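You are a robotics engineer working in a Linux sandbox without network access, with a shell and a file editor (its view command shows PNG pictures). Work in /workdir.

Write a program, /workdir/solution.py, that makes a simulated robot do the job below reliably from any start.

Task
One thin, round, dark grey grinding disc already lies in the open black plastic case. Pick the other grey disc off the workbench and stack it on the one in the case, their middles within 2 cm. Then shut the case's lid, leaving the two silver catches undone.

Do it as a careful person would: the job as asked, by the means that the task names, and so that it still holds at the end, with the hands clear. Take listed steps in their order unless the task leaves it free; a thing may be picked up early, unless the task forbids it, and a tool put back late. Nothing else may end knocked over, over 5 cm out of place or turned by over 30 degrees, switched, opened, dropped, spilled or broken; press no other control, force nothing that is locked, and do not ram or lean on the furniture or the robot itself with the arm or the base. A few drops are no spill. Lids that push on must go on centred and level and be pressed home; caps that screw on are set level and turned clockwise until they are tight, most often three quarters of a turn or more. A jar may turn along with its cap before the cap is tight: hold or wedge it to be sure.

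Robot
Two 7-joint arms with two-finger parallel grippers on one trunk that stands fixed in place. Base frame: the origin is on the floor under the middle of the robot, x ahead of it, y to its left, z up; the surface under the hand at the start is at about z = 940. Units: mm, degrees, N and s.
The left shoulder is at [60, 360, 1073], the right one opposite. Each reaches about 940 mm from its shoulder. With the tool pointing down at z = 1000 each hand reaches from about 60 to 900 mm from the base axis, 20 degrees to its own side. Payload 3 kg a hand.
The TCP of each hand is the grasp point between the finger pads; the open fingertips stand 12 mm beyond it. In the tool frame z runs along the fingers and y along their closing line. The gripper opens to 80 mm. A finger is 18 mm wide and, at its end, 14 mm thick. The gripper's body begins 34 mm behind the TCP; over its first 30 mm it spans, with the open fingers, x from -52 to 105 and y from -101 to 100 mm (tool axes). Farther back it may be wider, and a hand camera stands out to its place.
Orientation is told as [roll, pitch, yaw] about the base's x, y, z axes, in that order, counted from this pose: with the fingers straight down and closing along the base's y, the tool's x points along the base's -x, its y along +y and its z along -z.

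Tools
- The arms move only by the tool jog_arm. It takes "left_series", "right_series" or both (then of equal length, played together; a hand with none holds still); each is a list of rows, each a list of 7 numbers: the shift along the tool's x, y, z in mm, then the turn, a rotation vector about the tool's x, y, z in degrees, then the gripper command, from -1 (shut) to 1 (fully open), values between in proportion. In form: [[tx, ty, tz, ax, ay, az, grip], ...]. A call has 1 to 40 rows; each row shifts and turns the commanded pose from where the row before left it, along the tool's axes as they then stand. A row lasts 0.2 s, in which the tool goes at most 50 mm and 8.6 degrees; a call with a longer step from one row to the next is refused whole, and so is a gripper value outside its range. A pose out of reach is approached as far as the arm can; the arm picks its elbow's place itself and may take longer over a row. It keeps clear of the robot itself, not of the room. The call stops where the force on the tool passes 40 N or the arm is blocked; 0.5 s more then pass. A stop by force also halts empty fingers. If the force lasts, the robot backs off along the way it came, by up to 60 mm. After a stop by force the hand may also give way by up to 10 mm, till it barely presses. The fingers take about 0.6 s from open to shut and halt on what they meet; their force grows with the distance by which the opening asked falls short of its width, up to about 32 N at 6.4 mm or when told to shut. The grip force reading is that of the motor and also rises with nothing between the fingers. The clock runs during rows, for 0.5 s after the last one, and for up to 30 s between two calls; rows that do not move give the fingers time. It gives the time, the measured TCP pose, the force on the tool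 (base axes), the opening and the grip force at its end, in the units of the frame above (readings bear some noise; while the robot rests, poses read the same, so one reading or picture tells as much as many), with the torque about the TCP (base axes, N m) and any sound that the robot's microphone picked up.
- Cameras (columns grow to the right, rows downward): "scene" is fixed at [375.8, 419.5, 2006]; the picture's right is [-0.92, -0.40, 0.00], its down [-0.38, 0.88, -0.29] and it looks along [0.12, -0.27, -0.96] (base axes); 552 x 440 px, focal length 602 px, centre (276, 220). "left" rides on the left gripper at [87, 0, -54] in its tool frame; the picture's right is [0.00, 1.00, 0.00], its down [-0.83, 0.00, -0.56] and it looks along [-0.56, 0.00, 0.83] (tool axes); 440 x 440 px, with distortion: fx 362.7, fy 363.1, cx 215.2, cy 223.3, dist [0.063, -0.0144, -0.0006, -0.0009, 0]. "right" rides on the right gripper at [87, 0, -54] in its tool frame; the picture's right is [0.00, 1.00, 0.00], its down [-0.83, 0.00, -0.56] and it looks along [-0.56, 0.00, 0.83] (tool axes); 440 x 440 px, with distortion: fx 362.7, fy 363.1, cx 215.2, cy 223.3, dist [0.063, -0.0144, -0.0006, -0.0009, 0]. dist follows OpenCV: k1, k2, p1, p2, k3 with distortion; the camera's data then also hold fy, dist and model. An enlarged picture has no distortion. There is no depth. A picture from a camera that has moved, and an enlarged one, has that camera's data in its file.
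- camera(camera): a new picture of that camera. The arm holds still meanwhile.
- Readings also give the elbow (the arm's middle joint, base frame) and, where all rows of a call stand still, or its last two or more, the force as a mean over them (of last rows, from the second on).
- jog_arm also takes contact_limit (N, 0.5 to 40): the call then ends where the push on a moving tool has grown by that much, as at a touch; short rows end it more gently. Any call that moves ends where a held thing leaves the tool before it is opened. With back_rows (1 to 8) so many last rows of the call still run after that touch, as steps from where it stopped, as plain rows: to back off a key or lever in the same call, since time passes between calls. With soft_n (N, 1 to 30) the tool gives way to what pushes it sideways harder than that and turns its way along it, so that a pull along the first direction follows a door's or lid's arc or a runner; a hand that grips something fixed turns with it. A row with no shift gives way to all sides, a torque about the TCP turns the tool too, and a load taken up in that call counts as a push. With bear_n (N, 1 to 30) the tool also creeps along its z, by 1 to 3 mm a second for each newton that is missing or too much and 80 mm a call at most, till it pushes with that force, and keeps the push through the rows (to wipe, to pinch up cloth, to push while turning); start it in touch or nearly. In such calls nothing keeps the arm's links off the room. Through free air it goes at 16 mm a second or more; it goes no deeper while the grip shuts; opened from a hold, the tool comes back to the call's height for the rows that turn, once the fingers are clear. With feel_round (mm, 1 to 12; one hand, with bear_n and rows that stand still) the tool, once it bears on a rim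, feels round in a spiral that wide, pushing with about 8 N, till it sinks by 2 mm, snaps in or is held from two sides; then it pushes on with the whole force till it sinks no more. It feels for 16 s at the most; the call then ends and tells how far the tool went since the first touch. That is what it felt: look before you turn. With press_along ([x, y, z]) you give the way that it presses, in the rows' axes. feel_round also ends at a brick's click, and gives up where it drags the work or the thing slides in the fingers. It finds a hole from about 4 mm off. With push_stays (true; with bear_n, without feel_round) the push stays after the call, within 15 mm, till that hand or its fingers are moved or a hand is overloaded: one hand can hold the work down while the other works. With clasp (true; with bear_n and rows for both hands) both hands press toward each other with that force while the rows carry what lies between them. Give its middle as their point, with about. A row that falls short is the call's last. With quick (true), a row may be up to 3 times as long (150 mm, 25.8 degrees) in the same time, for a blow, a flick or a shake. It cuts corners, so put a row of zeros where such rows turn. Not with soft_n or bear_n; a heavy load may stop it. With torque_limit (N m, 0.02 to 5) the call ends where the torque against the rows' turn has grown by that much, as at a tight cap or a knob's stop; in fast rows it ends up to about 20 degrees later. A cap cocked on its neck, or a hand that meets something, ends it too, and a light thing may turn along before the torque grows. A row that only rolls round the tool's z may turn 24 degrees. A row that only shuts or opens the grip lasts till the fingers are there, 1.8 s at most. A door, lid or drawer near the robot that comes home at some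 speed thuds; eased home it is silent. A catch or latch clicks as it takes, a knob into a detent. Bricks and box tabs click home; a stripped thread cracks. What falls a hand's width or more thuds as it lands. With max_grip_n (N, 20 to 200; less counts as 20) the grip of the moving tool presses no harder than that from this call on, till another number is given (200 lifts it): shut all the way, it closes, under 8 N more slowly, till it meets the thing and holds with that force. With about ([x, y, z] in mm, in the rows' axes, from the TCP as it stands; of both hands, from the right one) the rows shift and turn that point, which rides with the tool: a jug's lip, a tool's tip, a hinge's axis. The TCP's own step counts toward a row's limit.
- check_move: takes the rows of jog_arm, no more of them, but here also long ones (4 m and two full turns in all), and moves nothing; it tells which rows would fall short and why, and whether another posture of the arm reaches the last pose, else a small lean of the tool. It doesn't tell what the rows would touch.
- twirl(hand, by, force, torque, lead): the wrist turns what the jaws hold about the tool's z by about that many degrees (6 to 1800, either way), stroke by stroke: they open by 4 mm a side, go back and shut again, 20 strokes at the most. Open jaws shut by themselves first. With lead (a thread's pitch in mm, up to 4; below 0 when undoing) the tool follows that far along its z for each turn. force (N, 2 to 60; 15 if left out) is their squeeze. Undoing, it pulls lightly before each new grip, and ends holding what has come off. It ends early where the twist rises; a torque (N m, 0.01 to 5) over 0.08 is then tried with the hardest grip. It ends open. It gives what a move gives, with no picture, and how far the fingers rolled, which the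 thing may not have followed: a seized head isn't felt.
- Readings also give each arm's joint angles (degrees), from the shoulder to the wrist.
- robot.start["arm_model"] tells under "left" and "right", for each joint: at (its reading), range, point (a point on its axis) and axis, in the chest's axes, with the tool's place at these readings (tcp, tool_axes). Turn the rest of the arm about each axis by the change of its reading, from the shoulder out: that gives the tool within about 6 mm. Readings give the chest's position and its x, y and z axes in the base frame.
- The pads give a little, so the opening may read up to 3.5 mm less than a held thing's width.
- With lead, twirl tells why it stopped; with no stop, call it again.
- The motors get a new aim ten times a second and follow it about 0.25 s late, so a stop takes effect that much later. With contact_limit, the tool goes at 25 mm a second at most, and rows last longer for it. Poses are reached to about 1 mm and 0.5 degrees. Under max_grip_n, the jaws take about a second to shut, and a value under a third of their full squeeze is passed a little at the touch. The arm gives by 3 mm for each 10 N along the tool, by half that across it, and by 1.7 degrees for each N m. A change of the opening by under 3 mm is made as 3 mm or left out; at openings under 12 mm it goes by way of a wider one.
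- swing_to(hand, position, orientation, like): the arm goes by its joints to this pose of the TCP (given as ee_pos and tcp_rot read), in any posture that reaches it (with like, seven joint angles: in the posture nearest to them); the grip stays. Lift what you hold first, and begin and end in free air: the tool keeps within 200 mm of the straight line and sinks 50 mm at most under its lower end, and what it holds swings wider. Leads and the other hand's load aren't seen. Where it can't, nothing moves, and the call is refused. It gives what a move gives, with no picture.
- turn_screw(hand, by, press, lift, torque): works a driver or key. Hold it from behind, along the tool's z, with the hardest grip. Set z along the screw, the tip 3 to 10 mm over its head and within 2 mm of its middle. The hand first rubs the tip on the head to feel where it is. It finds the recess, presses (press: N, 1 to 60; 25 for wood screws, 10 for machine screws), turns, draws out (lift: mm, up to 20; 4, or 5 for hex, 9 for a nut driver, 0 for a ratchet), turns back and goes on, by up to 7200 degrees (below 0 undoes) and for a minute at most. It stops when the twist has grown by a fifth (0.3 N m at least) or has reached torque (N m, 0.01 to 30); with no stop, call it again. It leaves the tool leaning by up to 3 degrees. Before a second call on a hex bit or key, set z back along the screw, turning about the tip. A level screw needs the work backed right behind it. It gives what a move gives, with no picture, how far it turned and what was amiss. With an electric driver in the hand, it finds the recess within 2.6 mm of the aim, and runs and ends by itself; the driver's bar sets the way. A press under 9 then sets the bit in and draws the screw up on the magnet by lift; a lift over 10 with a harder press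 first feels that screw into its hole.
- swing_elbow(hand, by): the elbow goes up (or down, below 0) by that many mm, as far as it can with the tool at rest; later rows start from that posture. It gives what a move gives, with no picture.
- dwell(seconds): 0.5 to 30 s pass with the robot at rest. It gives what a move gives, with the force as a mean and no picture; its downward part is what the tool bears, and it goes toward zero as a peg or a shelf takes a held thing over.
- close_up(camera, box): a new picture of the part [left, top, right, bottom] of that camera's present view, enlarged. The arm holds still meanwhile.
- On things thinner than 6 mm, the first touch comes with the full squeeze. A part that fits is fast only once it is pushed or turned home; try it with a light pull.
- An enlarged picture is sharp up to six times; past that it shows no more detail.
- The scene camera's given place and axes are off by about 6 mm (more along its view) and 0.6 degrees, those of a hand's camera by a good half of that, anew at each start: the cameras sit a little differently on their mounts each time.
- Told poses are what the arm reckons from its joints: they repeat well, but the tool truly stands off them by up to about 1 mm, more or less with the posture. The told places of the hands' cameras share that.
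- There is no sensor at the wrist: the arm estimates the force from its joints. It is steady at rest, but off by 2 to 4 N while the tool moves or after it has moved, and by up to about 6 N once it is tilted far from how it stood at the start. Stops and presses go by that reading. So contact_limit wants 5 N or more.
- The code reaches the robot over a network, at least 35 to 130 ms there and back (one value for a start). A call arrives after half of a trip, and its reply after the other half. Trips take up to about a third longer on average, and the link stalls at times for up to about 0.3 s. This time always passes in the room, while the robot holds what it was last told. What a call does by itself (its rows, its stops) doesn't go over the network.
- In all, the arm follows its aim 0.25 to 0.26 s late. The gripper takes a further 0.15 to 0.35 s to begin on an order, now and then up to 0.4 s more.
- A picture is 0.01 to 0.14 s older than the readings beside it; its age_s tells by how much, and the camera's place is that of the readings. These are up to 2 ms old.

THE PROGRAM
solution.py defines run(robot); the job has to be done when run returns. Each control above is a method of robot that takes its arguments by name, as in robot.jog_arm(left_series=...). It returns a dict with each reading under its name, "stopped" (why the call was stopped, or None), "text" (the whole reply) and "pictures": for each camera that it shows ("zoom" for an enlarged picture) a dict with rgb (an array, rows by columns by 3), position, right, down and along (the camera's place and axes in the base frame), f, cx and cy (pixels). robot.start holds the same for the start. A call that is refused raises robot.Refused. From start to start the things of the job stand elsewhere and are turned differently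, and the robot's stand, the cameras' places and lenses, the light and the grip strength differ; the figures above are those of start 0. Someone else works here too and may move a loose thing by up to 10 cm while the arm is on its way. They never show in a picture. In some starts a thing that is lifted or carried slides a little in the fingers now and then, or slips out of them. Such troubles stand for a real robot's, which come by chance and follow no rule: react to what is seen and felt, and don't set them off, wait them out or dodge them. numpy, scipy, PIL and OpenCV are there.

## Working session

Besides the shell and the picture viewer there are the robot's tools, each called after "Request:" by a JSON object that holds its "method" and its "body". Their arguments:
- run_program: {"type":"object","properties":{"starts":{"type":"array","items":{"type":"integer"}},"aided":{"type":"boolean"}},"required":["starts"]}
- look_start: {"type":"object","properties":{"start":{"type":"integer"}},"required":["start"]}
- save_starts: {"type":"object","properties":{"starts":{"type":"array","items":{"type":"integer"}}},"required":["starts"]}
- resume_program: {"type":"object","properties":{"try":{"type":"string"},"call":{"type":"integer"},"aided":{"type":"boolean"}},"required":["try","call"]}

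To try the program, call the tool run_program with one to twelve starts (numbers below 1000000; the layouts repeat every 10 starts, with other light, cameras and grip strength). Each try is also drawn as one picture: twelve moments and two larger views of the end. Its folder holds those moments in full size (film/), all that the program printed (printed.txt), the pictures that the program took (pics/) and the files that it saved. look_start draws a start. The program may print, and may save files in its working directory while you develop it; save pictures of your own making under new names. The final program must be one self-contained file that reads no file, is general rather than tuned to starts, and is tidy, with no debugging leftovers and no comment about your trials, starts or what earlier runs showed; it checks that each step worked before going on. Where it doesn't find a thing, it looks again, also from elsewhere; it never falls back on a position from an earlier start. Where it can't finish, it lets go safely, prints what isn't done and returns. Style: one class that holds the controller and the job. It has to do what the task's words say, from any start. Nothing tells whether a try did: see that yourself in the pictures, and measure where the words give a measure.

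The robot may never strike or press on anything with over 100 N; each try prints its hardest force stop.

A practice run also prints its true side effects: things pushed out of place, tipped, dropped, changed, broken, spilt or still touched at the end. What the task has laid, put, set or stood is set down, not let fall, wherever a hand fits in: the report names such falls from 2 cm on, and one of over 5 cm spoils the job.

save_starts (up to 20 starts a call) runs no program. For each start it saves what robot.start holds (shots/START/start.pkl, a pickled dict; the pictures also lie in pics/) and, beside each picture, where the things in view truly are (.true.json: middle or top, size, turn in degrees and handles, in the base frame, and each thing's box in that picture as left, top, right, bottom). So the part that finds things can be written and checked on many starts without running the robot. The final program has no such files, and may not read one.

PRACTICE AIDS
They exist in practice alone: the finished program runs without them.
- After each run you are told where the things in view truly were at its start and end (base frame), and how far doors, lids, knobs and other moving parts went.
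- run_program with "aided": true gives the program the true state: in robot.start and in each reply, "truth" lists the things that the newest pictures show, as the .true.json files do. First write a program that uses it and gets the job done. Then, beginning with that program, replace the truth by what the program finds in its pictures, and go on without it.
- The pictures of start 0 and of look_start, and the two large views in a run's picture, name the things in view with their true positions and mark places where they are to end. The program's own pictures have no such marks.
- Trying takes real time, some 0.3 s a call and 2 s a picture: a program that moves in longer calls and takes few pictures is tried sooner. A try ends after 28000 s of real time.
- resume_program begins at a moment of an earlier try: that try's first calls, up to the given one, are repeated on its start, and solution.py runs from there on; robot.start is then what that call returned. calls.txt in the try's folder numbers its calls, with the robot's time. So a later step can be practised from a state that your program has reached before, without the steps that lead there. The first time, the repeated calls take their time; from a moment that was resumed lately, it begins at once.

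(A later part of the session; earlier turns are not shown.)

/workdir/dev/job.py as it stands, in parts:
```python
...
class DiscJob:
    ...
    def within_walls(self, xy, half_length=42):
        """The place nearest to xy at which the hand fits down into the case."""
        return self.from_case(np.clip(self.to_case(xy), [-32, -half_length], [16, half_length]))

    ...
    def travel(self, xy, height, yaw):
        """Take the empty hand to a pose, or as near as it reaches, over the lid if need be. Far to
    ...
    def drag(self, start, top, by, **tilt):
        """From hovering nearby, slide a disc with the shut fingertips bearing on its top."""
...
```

```bash
cd /workdir && sed -n 330,700p dev/job.py
```

```text
            lengths = np.linalg.norm(sides[own], axis=1) + 1e-6
            ends = np.cumsum(lengths)
            along = (np.arange(96) + 0.5) / 96 * ends[-1]
            index = np.searchsorted(ends, along)
            heading = sides[own][index] / lengths[index, None]
            points = hull[index] + heading * (along - ends[index] + lengths[index])[:, None]
            out = reach * heading[:, ::-1] * [1, -1]
            step = np.nan_to_num(self.sample(view, points + out) - self.sample(view, points - out))
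            for other in set(range(len(hulls))) - {own}:
                offsets = (points + out)[:, None] - hulls[other]
                inside = sides[other][:, 0] * offsets[..., 1] >= sides[other][:, 1] * offsets[..., 0]
                step[inside.all(axis=1)] = np.nan
            steps.append(step)
        return np.array(steps)

    def fit(self, views, solids, guess, doubt, units=1.0):
        """Fit solids(values) to outlines, from coarse to fine, from a guess that is off by up to
        doubt. Give the values and the share of the free outline that shows."""
        def steps(values, reach):
            return np.hstack([self.outline_steps(view, solids(values), reach) for view in views])

        values = np.array(guess, float)
        scale = views[0]['f'] / np.linalg.norm(solids(values)[0].mean(axis=0) - views[0]['position'])
        widest = max(doubt * scale, 2.0)
        for reach in np.geomspace(widest, 1.5, int(np.log2(widest / 1.5)) + 2):
            simplex = values + np.eye(len(values) + 1, len(values), -1) * units * reach / scale
            values = optimize.minimize(
                lambda v: -np.nan_to_num(np.tanh(steps(v, reach))).mean(), values, method='Nelder-Mead',
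                options={'initial_simplex': simplex, 'xatol': 0.1, 'fatol': 1e-3}).x
        found = steps(values, max(2.5, 1.5 * scale))
        return values, np.sum(found > 0.25) / np.isfinite(found).sum()

    def candidates(self, view, poses, inside, outside, apart, count):
        """The poses at which a thing's points are most evenly darker than the points round it."""
        inner, outer = (self.sample(view, self.project(view, self.placed(points, poses)))
                        for points in (inside, outside))
        seen = np.isfinite(inner).sum(axis=1, keepdims=True)
        mean = np.nansum(inner, axis=1, keepdims=True) / np.maximum(seen, 1)
        spread = np.nan_to_num(np.abs(inner - mean), nan=0.5).mean(axis=1)
        score = np.nan_to_num(np.tanh(2 * (outer - mean)), nan=0.3).mean(axis=1) - spread
        found = []
        while len(found) < count and score.max() > 0.1:
            found.append(poses[score.argmax()])
            score[np.linalg.norm(poses - found[-1], axis=1) < apart] = -1
        return found

    def fit_case(self, picture, guess, lid, doubt):
        solids = self.case_solids(lid)
        return self.fit([self.view(picture, 'bench')],
                        lambda pose: [self.placed(solid, pose)[0] for solid in solids],
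                        guess, doubt, [1, 1, 0.5])

    def case_in(self, picture):
        """The pose of the open case, searched for anywhere on the bench, or None."""
        poses = np.mgrid[300:850:20, -500:500:20, -175:180:15].reshape(3, -1).T.astype(float)
        solids = self.case_solids(self.LID_OPEN)
        inside = np.vstack([0.75 * solid[::2] + 0.25 * solid.mean(axis=0) for solid in solids])
        corners = np.vstack(solids)[::2]
        outside = corners + (corners - corners.mean(axis=0)) * [0.3, 0.3, 0]
        fits = [self.fit_case(picture, pose, self.LID_OPEN, 20)
                for pose in self.candidates(self.view(picture, 'bench'), poses, inside, outside, 50, 10)]
        pose, share = max(fits, key=lambda fit: fit[1], default=(None, 0))
        return pose if share > 0.5 else None

    def fit_bench_disc(self, picture, guess, doubt):
        solid = np.vstack([self.circle(self.DISC_RADIUS, z) for z in (0, self.DISC_THICKNESS)])
        return self.fit([self.view(picture, 'bench')], lambda xy: self.placed(solid, [*xy, 0]), guess, doubt)

    def bench_discs(self, picture, middle, span, least):
        """What looks like a disc lying on the bench, best first: at least that share of its
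        outline shows."""
        poses = np.mgrid[-span:span:7, -span:span:7, 0:1].reshape(3, -1).T + [*middle, 0.0]
        poses = poses[(np.abs(self.to_case(poses[:, :2])) > [75, 115]).any(axis=1)]
        inside = np.vstack([self.circle(22, 3, 12), self.circle(11, 3, 6)])
        found = self.candidates(self.view(picture, 'bench'), poses, inside, self.circle(39, 0, 16), 40, 5)
        fits = sorted((self.fit_bench_disc(picture, pose[:2], 8) for pose in found), key=lambda fit: -fit[1])
        return [xy for xy, share in fits if share >= least]

    def disc_below(self, least=0.55):
        """The disc on the bench under the hand, or None."""
        return next(iter(self.bench_discs(self.picture(), self.xy, 200, least)), None)

    def disc_in_scene(self):
        """The disc on the bench as the fixed camera sees it, proved in a close-up, or None."""
        scene = self.scene()
        for xy in self.bench_discs(scene, [600, 0], 800, 0.7):
            rim = self.project(scene, self.placed(self.circle(70), [*xy, 0])[0])
            box = np.clip([rim.min(axis=0), rim.max(axis=0)], 0, scene['rgb'].shape[1::-1])
            zoom = self.call('close_up', camera='scene', box=box.astype(int).ravel().tolist())
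            xy, share = self.fit_bench_disc(zoom['pictures']['zoom'], xy, 4)
            if share > 0.75:
                return xy
        return None

    def case_discs(self, picture, count):
        """Places in the case at which a disc may lie, best first."""
        spots = self.from_case(np.mgrid[-45:46:3, -81:82:3].reshape(2, -1).T)
        inside = np.vstack([self.circle(24, self.FIRST_TOP, 12), self.circle(12, self.FIRST_TOP, 6)])
        found = self.candidates(self.view(picture, 'case'), np.pad(spots, ((0, 0), (0, 1))),
                                inside, self.circle(36, self.FIRST_TOP, 16), 20, count)
        return [pose[:2] for pose in found]

    def fit_face(self, views, guess, doubt):
        return self.fit(views, lambda face: [self.disc_face(*face)], guess, doubt, [1, 1, 2, 3, 3][:len(guess)])

    def on_floor(self, face):
        return face[2] < self.FIRST_TOP + self.DISC_THICKNESS / 3 and not face[3:].any()

    def lone_disc(self, picture):
        """The middle (x, y, height) of the top face of a single disc in the case, or None."""
        for xy in self.case_discs(picture, 2):
            face, share = self.fit_face([self.view(picture, 'case')], [*xy, self.FIRST_TOP], 4)
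            if share > 0.85 and abs(face[2] - self.FIRST_TOP) < 25:
                return face
        return None

    # ------------------------------------------------------------------ finding things

    def find_case(self):
        """Find the case, and the loose disc if it shows, and choose the hand."""
        for aside in (300, 400):
            for self.hand in ('right', 'left'):
                if self.side * self.xy[1] < aside:
                    self.move(self.leg([self.xy[0], self.side * aside], self.height))
            for camera in ('scene', 'left', 'right'):
                self.case = self.case_in(self.call('camera', camera=camera)['pictures'][camera])
                if self.case is not None:
                    disc = self.loose_disc = self.disc_in_scene()
                    self.hand = 'left' if self.case[1] + (0 if disc is None else disc[1]) > 0 else 'right'
                    if self.calibrate():
                        return
        raise RuntimeError('the open case with a disc in it is not to be seen')

    def calibrate(self):
        """Find how the hand's camera sits, from how the disc in the case seems to shift as the
        hand turns about it. Then measure the case. Tell if all that worked."""
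        self.mount_error = np.zeros(3)
        place, faces, axes = self.from_case([-20, 0]), [], []
        for yaw in (self.case[2], self.case[2] + 60 * self.side):
            self.travel(place, self.INSPECT, yaw)
            faces.append(self.lone_disc(self.picture()))
            if faces[-1] is None:
                return False
            axes.append(self.axes[:2, :2])
            place = faces[0][:2] + self.turn(60 * self.side) @ (self.xy - faces[0][:2])
        sideways = np.linalg.solve(axes[0] - axes[1], faces[0][:2] - faces[1][:2])
        if np.linalg.norm(sideways) > 20:
            return False
        along = self.FIRST_TOP - np.mean(faces, axis=0)[2]
        self.mount_error = np.array([*sideways, along])
        lid = self.measure_case()
        self.lower_disc = faces[0][:2] - axes[0] @ sideways
        return lid is not None

    def measure_case(self):
        """Measure the case anew from above, searching for it if it has been moved. Give its lid's
        angle, or None if it isn't seen."""
        lower_disc = self.to_case(self.lower_disc)
        for _ in range(2):
            self.travel(self.from_case([-20, 0]), self.TRAVEL, self.case[2])
            picture = self.picture()
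            fits = {lid: self.fit_case(picture, self.case, lid, 24) for lid in range(0, self.LID_OPEN + 1, 10)}
            lid = max(fits, key=lambda angle: fits[angle][1])
            seen = fits[lid][1] > 0.55
            pose = fits[lid][0] if seen else self.case_in(picture)
            if pose is not None:
                self.case = pose
                self.lower_disc = self.from_case(lower_disc)
            if seen:
                return lid
        return None

    def search_bench(self):
        """Look for the loose disc from one place after another."""
        for x, y, turn in ((0, 0, 0), (0, 180, 0), (0, 200, 50), (150, 250, 20), (60, 260, 100),
                           (0, 0, -50), (250, 0, 0)):
            self.travel(self.from_case([x, self.side * y]), self.TRAVEL, self.case[2] + self.side * turn)
            found = self.bench_discs(self.picture(), self.xy, 500, 0.8)
            disc = found[0] if found else self.disc_in_scene()
            if disc is not None:
                return disc
        raise RuntimeError('the loose disc is not to be seen')

    def inspect_case(self):
        """Look into the case from two places and note where the lower disc lies, if it shows. Give
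        the top face (x, y, height, roll, pitch) of the other disc, or None if that isn't in there."""
        def apart(face):
            return np.linalg.norm(face[:2] - self.lower_disc)

        pictures = []
        for y in (-45, 45):
            self.travel(self.from_case([0, y]), self.INSPECT, self.case[2])
            pictures.append(self.picture())
        views, fits = [self.view(picture, 'case') for picture in pictures], []
        for xy in [self.lower_disc, *(xy for picture in pictures for xy in self.case_discs(picture, 3))]:
            level = np.pad(self.fit_face(views, [*xy, 12], 5)[0], (0, 2))
            tilted, share = self.fit_face(views, level, 3)
            fits.append((tilted if np.hypot(*tilted[3:]) > 4.6 else level, share))
        lower = [face for face, share in fits
                 if self.on_floor(face) and share > (0.45 if apart(face) < self.DISC_RADIUS else 0.72)]
        if lower:
            self.lower_disc = min(lower, key=apart)[:2]
        for face, share in sorted(fits, key=lambda fit: -fit[1]):
            if share > 0.72 and (apart(face) > self.DISC_RADIUS or not self.on_floor(face)):
                return face
        return None

    # ------------------------------------------------------------------ the disc

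    def drag(self, start, top, by, **tilt):
        """From hovering nearby, slide a disc with the shut fingertips bearing on its top."""
        self.set_opening(0)
        self.move(self.leg(self.xy, self.HOVER, **tilt),
                  self.leg(start, top + self.FINGERTIP + 10, step=10, **tilt))
        if self.touch_down(top + self.FINGERTIP - 6):
            self.try_move(self.shift([*by, 0], 6), bear_n=6)
        self.rise(self.HOVER)
        self.set_opening(80)

    def too_far(self, disc):
        return np.linalg.norm(disc - self.reachable(disc, self.CARRY)) > 1

    def drag_into_room(self, disc):
        """Slide the disc on the bench well into reach and away from the case's end, with the
        wrist leaning off the lid. Give its place as last seen, or None."""
        x, y = self.to_case(disc)
        away = np.sign(y)
        if abs(y) < 115:
            raise RuntimeError('the hand has no room at the loose disc')
        if self.too_far(disc):
            yaw, tilt = self.case[2], {'roll': -12 * away, 'pitch': -10}
        else:
            yaw, tilt = self.case[2] - 90 * away, {'pitch': -15}
        self.travel(self.from_case([x, away * max(abs(y), 185)]), self.HOVER, yaw)
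        seen = self.disc_below()
        if seen is None or np.linalg.norm(seen - disc) > 5:
            return seen
        by = self.reachable(self.from_case([x, away * max(abs(y) + 20, 270)]), self.INSPECT) - seen
        self.drag(seen + 14 * by / np.linalg.norm(by), self.DISC_THICKNESS, by, **tilt)
        seen = self.disc_below()
        self.measure_case()
        return seen

    def grip_on_bench(self, disc):
        """Try to close the fingers on the disc, looking again on the way down, since it may be
        moved. Give its place as last seen, or None."""
        yaw = self.grasp_yaw(disc)
        if yaw is None or self.too_far(disc):
            return self.drag_into_room(disc)
        self.travel(disc, self.HOVER, yaw)
        seen = self.disc_below()
        if seen is None or np.linalg.norm(seen - disc) > 5:
            return seen
        if self.wrist_over_lid():
            return self.drag_into_room(seen)
        self.move(self.leg(seen, self.PEEK, yaw, step=12))
        disc = self.disc_below()
        if disc is not None and np.linalg.norm(seen - disc) < 5:
            if not self.try_move(self.leg(disc, self.FINGERTIP + 9, yaw, step=4), contact_limit=10):
                self.touch_down(self.FINGERTIP - 6)
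            if self.height < self.FINGERTIP + 2.5:
                self.set_opening(0)
            disc = self.disc_below(least=0.3) if self.holding else None
            if disc is not None:
                self.in_hand = (disc - self.xy) @ self.turn(self.yaw)
                if abs(self.in_hand[0]) < 7:
                    return disc
            self.set_opening(80)
            self.grasp_turn = {0: -45, -45: 45, 45: 0}[self.grasp_turn]
        self.rise(self.HOVER)
        return self.disc_below()

    def drag_in_case(self, middle, top, goal, lead=0):
        """Slide a disc in the case to a goal, bearing on it that far off its middle. Tell if
        there was a way to go."""
        if np.linalg.norm(goal - middle) < 5:
            return False
        start = self.within_walls(middle + lead, 68)
        self.travel(start, self.HOVER, self.case[2])
        self.drag(start, top, self.within_walls(start + goal - middle, 68) - start)
        return True

    def drag_lower_disc(self, goal):
        middle, self.lower_disc = self.lower_disc, goal
        return self.drag_in_case(middle, self.FIRST_TOP, goal)

    def rearrange_case(self, face, set_down):
        """Slide a disc in the case if need be: the upper one onto the lower one where nothing
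        else props it up, or either so that the fingers have room. Tell if one was slid."""
        middle, rim = face[:2], self.disc_face(*face)
        heights, distances = rim[:, 2] - self.bench, np.linalg.norm(rim[:, :2] - self.lower_disc, axis=1)
        apart = np.linalg.norm(self.lower_disc - middle) + 1e-6
        toward, gap = (self.lower_disc - middle) / apart, apart - 2 * self.DISC_RADIUS
        if self.on_floor(face):
            end = np.sign(self.to_case(self.lower_disc)[1] - self.to_case(middle)[1])
            return (self.drag_lower_disc(self.from_case([22, 66 * end]))
                    or self.drag_in_case(middle, self.FIRST_TOP, self.from_case([-26, 24 * end])))
        if gap < -3 and heights[distances > self.DISC_RADIUS].max(initial=0) < self.SECOND_TOP + 2.5:
            goal = self.lower_disc if set_down else self.within_walls(self.lower_disc, 37)
            return self.drag_in_case(middle, heights.max(), goal, toward * np.clip(apart - 20, 0, 20))
        if -3 < gap < 19 and heights[distances.argmin()] < self.SECOND_TOP:
            return self.drag_lower_disc(self.within_walls(self.lower_disc + toward * (25 - gap), 68))
        return self.drag_in_case(middle, heights.max(), self.within_walls(middle, 41))

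    def grip_in_case(self, face):
        """Try to close the fingers on a disc that has fallen into the case. The hand leans with
        the disc, but far only where its low end then stays inside the walls."""
        x, y = self.to_case(self.within_walls(face[:2], 43))
        most = 12 if y * np.sign(face[3]) > 10 else 3
        roll = np.clip(face[3], -most, most)
        tcp = self.from_case([x, y - 10 * np.sin(np.radians(roll))])
        tips = face[2] - 3 if self.on_floor(face) else max(face[2] - 3, self.FIRST_TOP + 1)
        self.travel(tcp, self.HOVER, self.case[2])
        self.set_opening(68)
        self.move(self.leg(tcp, self.CARRY + 10, self.case[2], 15, roll),
                  self.leg(tcp, tips + self.FINGERTIP + 14, self.case[2], 8, roll))
        if self.touch_down(tips + self.FINGERTIP, force=7):
            self.jog([[0, 0, -0.7, 0, 0, 0]])
        self.set_opening(0)
        self.in_hand = np.zeros(2)
        if not self.holding:
            self.set_opening(68)
            self.rise(self.HOVER)
            self.set_opening(80)

    def set_on_lower_disc(self):
        """Carry the held disc to the one in the case and set it down. Tell if it got there."""
        heading = self.case[2]
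        goal = self.within_walls(self.lower_disc - self.turn(heading) @ self.in_hand)
        rest = self.FIRST_TOP + self.FINGERTIP
        if self.over_case(self.xy):
            legs = [self.leg(self.xy, rest + 20, heading, 15), self.leg(goal, rest + 20, heading, 30)]
        else:
            way = self.way_round_lid(np.array([*goal, heading]))
            legs = [self.leg(self.xy, self.CARRY), *(self.leg(pose[:2], self.CARRY, pose[2]) for pose in way)]
        if not self.try_move(*legs, self.leg(goal, rest + 8, heading, 10)):
            self.touch_down(rest - 4)
        if self.holding and (self.height > rest + 14 or np.linalg.norm(self.xy - goal) > 10):
            raise RuntimeError('something is in the way of the disc')
        arrived = self.holding
        if arrived:
            self.jog([[0, 0, -1, 0, 0, 0]])
            self.set_opening(68)
        self.rise(self.HOVER)
        self.set_opening(80)
        return arrived

    def stack_disc(self):
        """Fetch the disc from wherever it lies, till it is seen to be set down on the other."""
        set_down = False
        for _ in range(20):
            if self.holding:
                self.carried = True
                set_down = self.set_on_lower_disc()
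                self.loose_disc = None if set_down else self.disc_below()
            elif self.loose_disc is not None:
                self.loose_disc = self.grip_on_bench(self.loose_disc)
            else:
                face = self.inspect_case() if self.carried else None
                if face is None:
                    self.loose_disc = self.search_bench()
                elif set_down and np.linalg.norm(face[:2] - self.lower_disc) < self.STACKED:
                    return
                elif not self.rearrange_case(face, set_down):
                    self.grip_in_case(face)
        raise RuntimeError('the disc does not get onto the other one')

    # ------------------------------------------------------------------ the lid

    def lid_leg(self, angle, step):
        """The leg to where the shut fingertips bear on the lid when it stands at that angle."""
```

```bash
cd /workdir && sed -n 700,1200p dev/job.py; cat dev/log.py
```

```text
        """The leg to where the shut fingertips bear on the lid when it stands at that angle."""
        x, z = self.HINGE + self.turn(-angle) @ [-116, self.LID_THICKNESS + 2.5]
        return self.leg(self.from_case([x + 9, 0]), z + self.FINGERTIP, self.case[2], step)

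    def shut_lid(self):
        """Push the lid over from behind with the shut fingertips and press it home."""
        shut = self.CASE_HEIGHT + self.LID_THICKNESS + self.FINGERTIP
        lid = self.measure_case()
        if lid is None:
            raise RuntimeError('the case is not to be seen')
        angles = np.arange(min(lid + 20, self.LID_OPEN + 10), 0, -5)
        behind = self.lid_leg(angles[0] + 2, 15)
        self.travel(behind[0][:2], self.TRAVEL, self.case[2])
        self.set_opening(0)
        self.move(behind)
        if not self.try_move(*(self.lid_leg(angle, 6) for angle in angles), contact_limit=25):
            self.touch_down(shut - 8, force=15)
        pressed_home = abs(self.height - shut) < 3
        self.rise(self.TRAVEL)
        self.set_opening(80)
        if not (pressed_home and self.measure_case() == 0):
            raise RuntimeError('the lid does not shut')

    # ------------------------------------------------------------------ the job

    def back_off(self):
        """Lift the hand clear, and open it unless it holds the disc."""
        self.try_move(self.shift([0, 0, max(self.HOVER - self.height, 20)], 15))
        if not self.holding:
            self.set_opening(80)

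    def let_go(self):
        """Set down whatever is held where the hand is, and back off."""
        if self.holding:
            self.touch_down(self.FINGERTIP - 2)
            self.set_opening(68)
        self.back_off()

    def persist(self, step):
        """Do a step. After a mishap back off, look at things anew and begin it again."""
        for _ in range(2):
            try:
                return step()
            except RuntimeError as mishap:
                print(f'Trying again: {mishap}.')
                self.back_off()
                self.measure_case()
                self.loose_disc = None
        return step()

    def run(self):
        to_do = 'stack the disc and shut the lid'
        try:
            self.find_case()
            self.persist(self.stack_disc)
            to_do = 'shut the lid'
            self.persist(self.shut_lid)
            print('Done: the disc is stacked and the lid is shut.')
        except (RuntimeError, self.robot.Refused) as reason:
            self.let_go()
            print(f'Not done: {to_do}; {reason}.')


def run(robot):
    DiscJob(robot).run()


class Logged(DiscJob):
    drop = None
    put = None
    low = None
    ndrops = 1
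    most = 200
    shots = []
    known = {}
    def call(self, control, **a):
        self.n = getattr(self, 'n', 0) + 1
        if self.n > self.most: raise SystemExit('too many calls')
        rep = super().call(control, **a)
        tr = rep.get('truth')
        if tr:
            for t in tr:
                if t['name'] == 'bit case': self.true_case = np.array([*t['centre'][:2], t['yaw'] + 90.])
        for k, p in (rep.get('pictures') or {}).items():
            self.shots.append(dict(cam=k, pic=p, truth=tr, hand=self.hand, axes=self.axes, err=self.mount_error.copy(), case=None if self.case is None else self.case.copy(), lower=self.lower_disc))
        s = (rep.get('stopped') or '')
        if s and 'changed' not in s:
            print('  t', rep['clock'], 'at', self.to_case(self.xy).round(), round(self.height, 1), s.split(':', 1)[-1][:40])
        return rep
    def state(self):
        o = []
        for t in self.now.get('truth') or []:
            if t['name'].startswith('grinding'):
                x, y = self.to_case(t['centre'][:2]).round().astype(int)
                o.append('%s(%d,%d,%d t%d%s)' % (t['name'][9], x, y, t['centre'][2] - 940, t['tilt'], ' y%d' % (t['yaw'] + 10) if 'point' in t['name'] else ''))
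        return ' '.join(sorted(o))
    def calibrate(self):
        ok = super().calibrate()
        print('calib', ok, self.mount_error.round(1), 'case', self.case.round(1), 'lower', None if self.lower_disc is None else self.lower_disc.round(1))
        if ok and self.put is not None:
            ps = []
            for y in (-45, 45):
                self.travel(self.from_case([0, y]), self.INSPECT, self.case[2]); ps.append(self.view(self.picture(), 'case'))
            print('single', self.fit(ps, lambda v: [self.disc_face(*v)], [*self.lower_disc, 9], 4)[0].round(1))
        return ok
    def inspect_case(self):
        f = super().inspect_case()
        print('insp', None if f is None else np.r_[self.to_case(f[:2]), f[2:]].round(1), 'low', self.to_case(self.lower_disc).round(1), self.state())
        return f
    def grip_on_bench(self, disc):
        d = super().grip_on_bench(disc)
        print('bench', self.to_case(disc).round(), '->', None if d is None else self.to_case(d).round(), 'HELD %s yaw %d' % (self.in_hand.round(1), self.yaw) if self.holding else '')
        return d
    def grip_in_case(self, face):
        super().grip_in_case(face); print('incase', self.holding, round(self.height, 1), self.now[self.hand + '_gripper_width'])
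    def search_bench(self):
        print('search', self.state()); return super().search_bench()
    def move(self, *legs):
        try: super().move(*legs)
        except RuntimeError:
            print('SHORT goal', self.to_case(legs[-1][0][:2]).round(), round(legs[-1][0][2] - 940), 'at', self.to_case(self.xy).round(), round(self.height), np.round(self.now[self.hand + '_tcp_rot']), self.joints.round(), self.now['text'][:300].replace('\n', ' ')); raise
    def set_opening(self, o):
        if o == 80 and self.height < 60 and not self.put: print('  open at', round(self.height, 1), self.now[self.hand + '_gripper_width'], self.in_hand.round(1))
        super().set_opening(o)
    def drag(self, *a, **k):
        super().drag(*a, **k); print('drag', self.to_case(a[0]).round(), np.round(a[2] @ self.turn(self.case[2])))
    def touch_down(self, *a, **k):
        r = super().touch_down(*a, **k)
        return r
    def set_on_lower_disc(self):
        self.puts = getattr(self, 'puts', 0) + 1
        if self.put and self.puts <= len(self.put):
            x, y, turn, push = self.put[self.puts - 1]
            xy = self.from_case([x, y]); yaw = self.case[2] + turn
            self.move(self.leg(self.xy, 30))
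            if not self.try_move(self.leg(xy, 30, yaw), self.leg(xy, 16, yaw, 8)):
                self.touch_down(8)
            self.set_opening(80); self.rise(self.HOVER)
            d = self.disc_below()
            if d is not None and np.any(push):
                p = self.from_case(push) - self.case[:2]; n = p / np.linalg.norm(p)
                self.drag(d - 12 * n, 5, p, **(dict(pitch=-15) if turn else dict(pitch=-10, roll=-12)))
            print('PUT', self.state()); return False
        if self.low and self.puts <= len(self.low):
            import random
            xy = self.from_case([random.uniform(-5, 5), random.uniform(*self.low[self.puts - 1])]); h = self.case[2]
            if self.over_case(self.xy): legs = [self.leg(self.xy, 45, h, 15)]
            else: legs = [self.leg(self.xy, self.CARRY), *(self.leg(p[:2], self.CARRY, p[2]) for p in self.way_round_lid(np.array([*xy, h])))]
            self.try_move(*legs, self.leg(xy, random.choice([45, 70]), h, 20))
            self.set_opening(68); self.rise(self.HOVER); self.set_opening(80); print('LOW', self.to_case(xy).round()); return False
        if self.drop and not self.over_case(self.xy):
            import random
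            self.drops = getattr(self, 'drops', 0) + 1
            u = random.uniform(*self.drop); h = self.case[2]
            way = self.way_round_lid(np.array([*self.from_case([2, -40]), h]))
            if self.drops <= self.ndrops:
                rows = []; jog = self.jog
                self.jog = lambda r, **k: rows.extend(r)
                self.try_move(self.leg(self.xy, self.CARRY), *(self.leg(p[:2], self.CARRY, p[2]) for p in way[:-1]), self.leg(self.from_case([2, u + 98]), self.CARRY, h), self.leg(self.from_case([2, u + 98 - 48.5 * min(4, int((u + 140) / 48.5))]), self.CARRY, h))
                self.jog = jog; n = min(4, int((u + 140) / 48.5))
                self.call('jog_arm', **{self.hand + '_series': [[*map(float, r), -1 if i < len(rows) - n else 1] for i, r in enumerate(rows)]})
                self.opening = 80; self.rise(self.HOVER); self.set_opening(68); self.set_opening(80)
                self.picture(); print('DROP', round(u), self.state()); return False
        return super().set_on_lower_disc()
    def run(self):
        import pickle
        try: super().run()
        finally: pickle.dump(self.shots, open('shots.pkl', 'wb'))


def run(robot):
    Logged(robot).run()
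```

```bash
cd /workdir && cat dev/ed.py && python - <<'E'
import re
p='dev/job.py'; s=open(p).read()
old='''        if np.linalg.norm(goal - middle) < 5:
            return False
        start = self.within_walls(middle + lead, 68)
        self.travel(start, self.HOVER, self.case[2])
        self.drag(start, top, self.within_walls(start + goal - middle, 68) - start)
        return True
'''
new='''        by = goal - middle
        if np.linalg.norm(by) < 5:
            return False
        start = self.within_walls(self.within_walls(goal + lead, 68) - by, 68)
        self.travel(start, self.HOVER, self.case[2])
        self.drag(start, top, self.within_walls(start + by, 68) - start)
        return True
'''
assert old in s
open(p,'w').write(s.replace(old,new))
E
cat dev/job.py dev/log.py | sed 's/^    low = None/    low = [(-12, 42)]/' > solution.py
```

```text
class Ed:
    def __init__(s,p): s.p=p; s.s=open(p).read()
    def rep(s,a,b):
        assert s.s.count(a)==1,(a,s.s.count(a)); s.s=s.s.replace(a,b)
    def between(s,a,b,new):
        i=s.s.index(a); k=s.s.index(b,i); s.s=s.s[:i]+new+s.s[k:]
    def save(s): open(s.p,'w').write(s.s)
```

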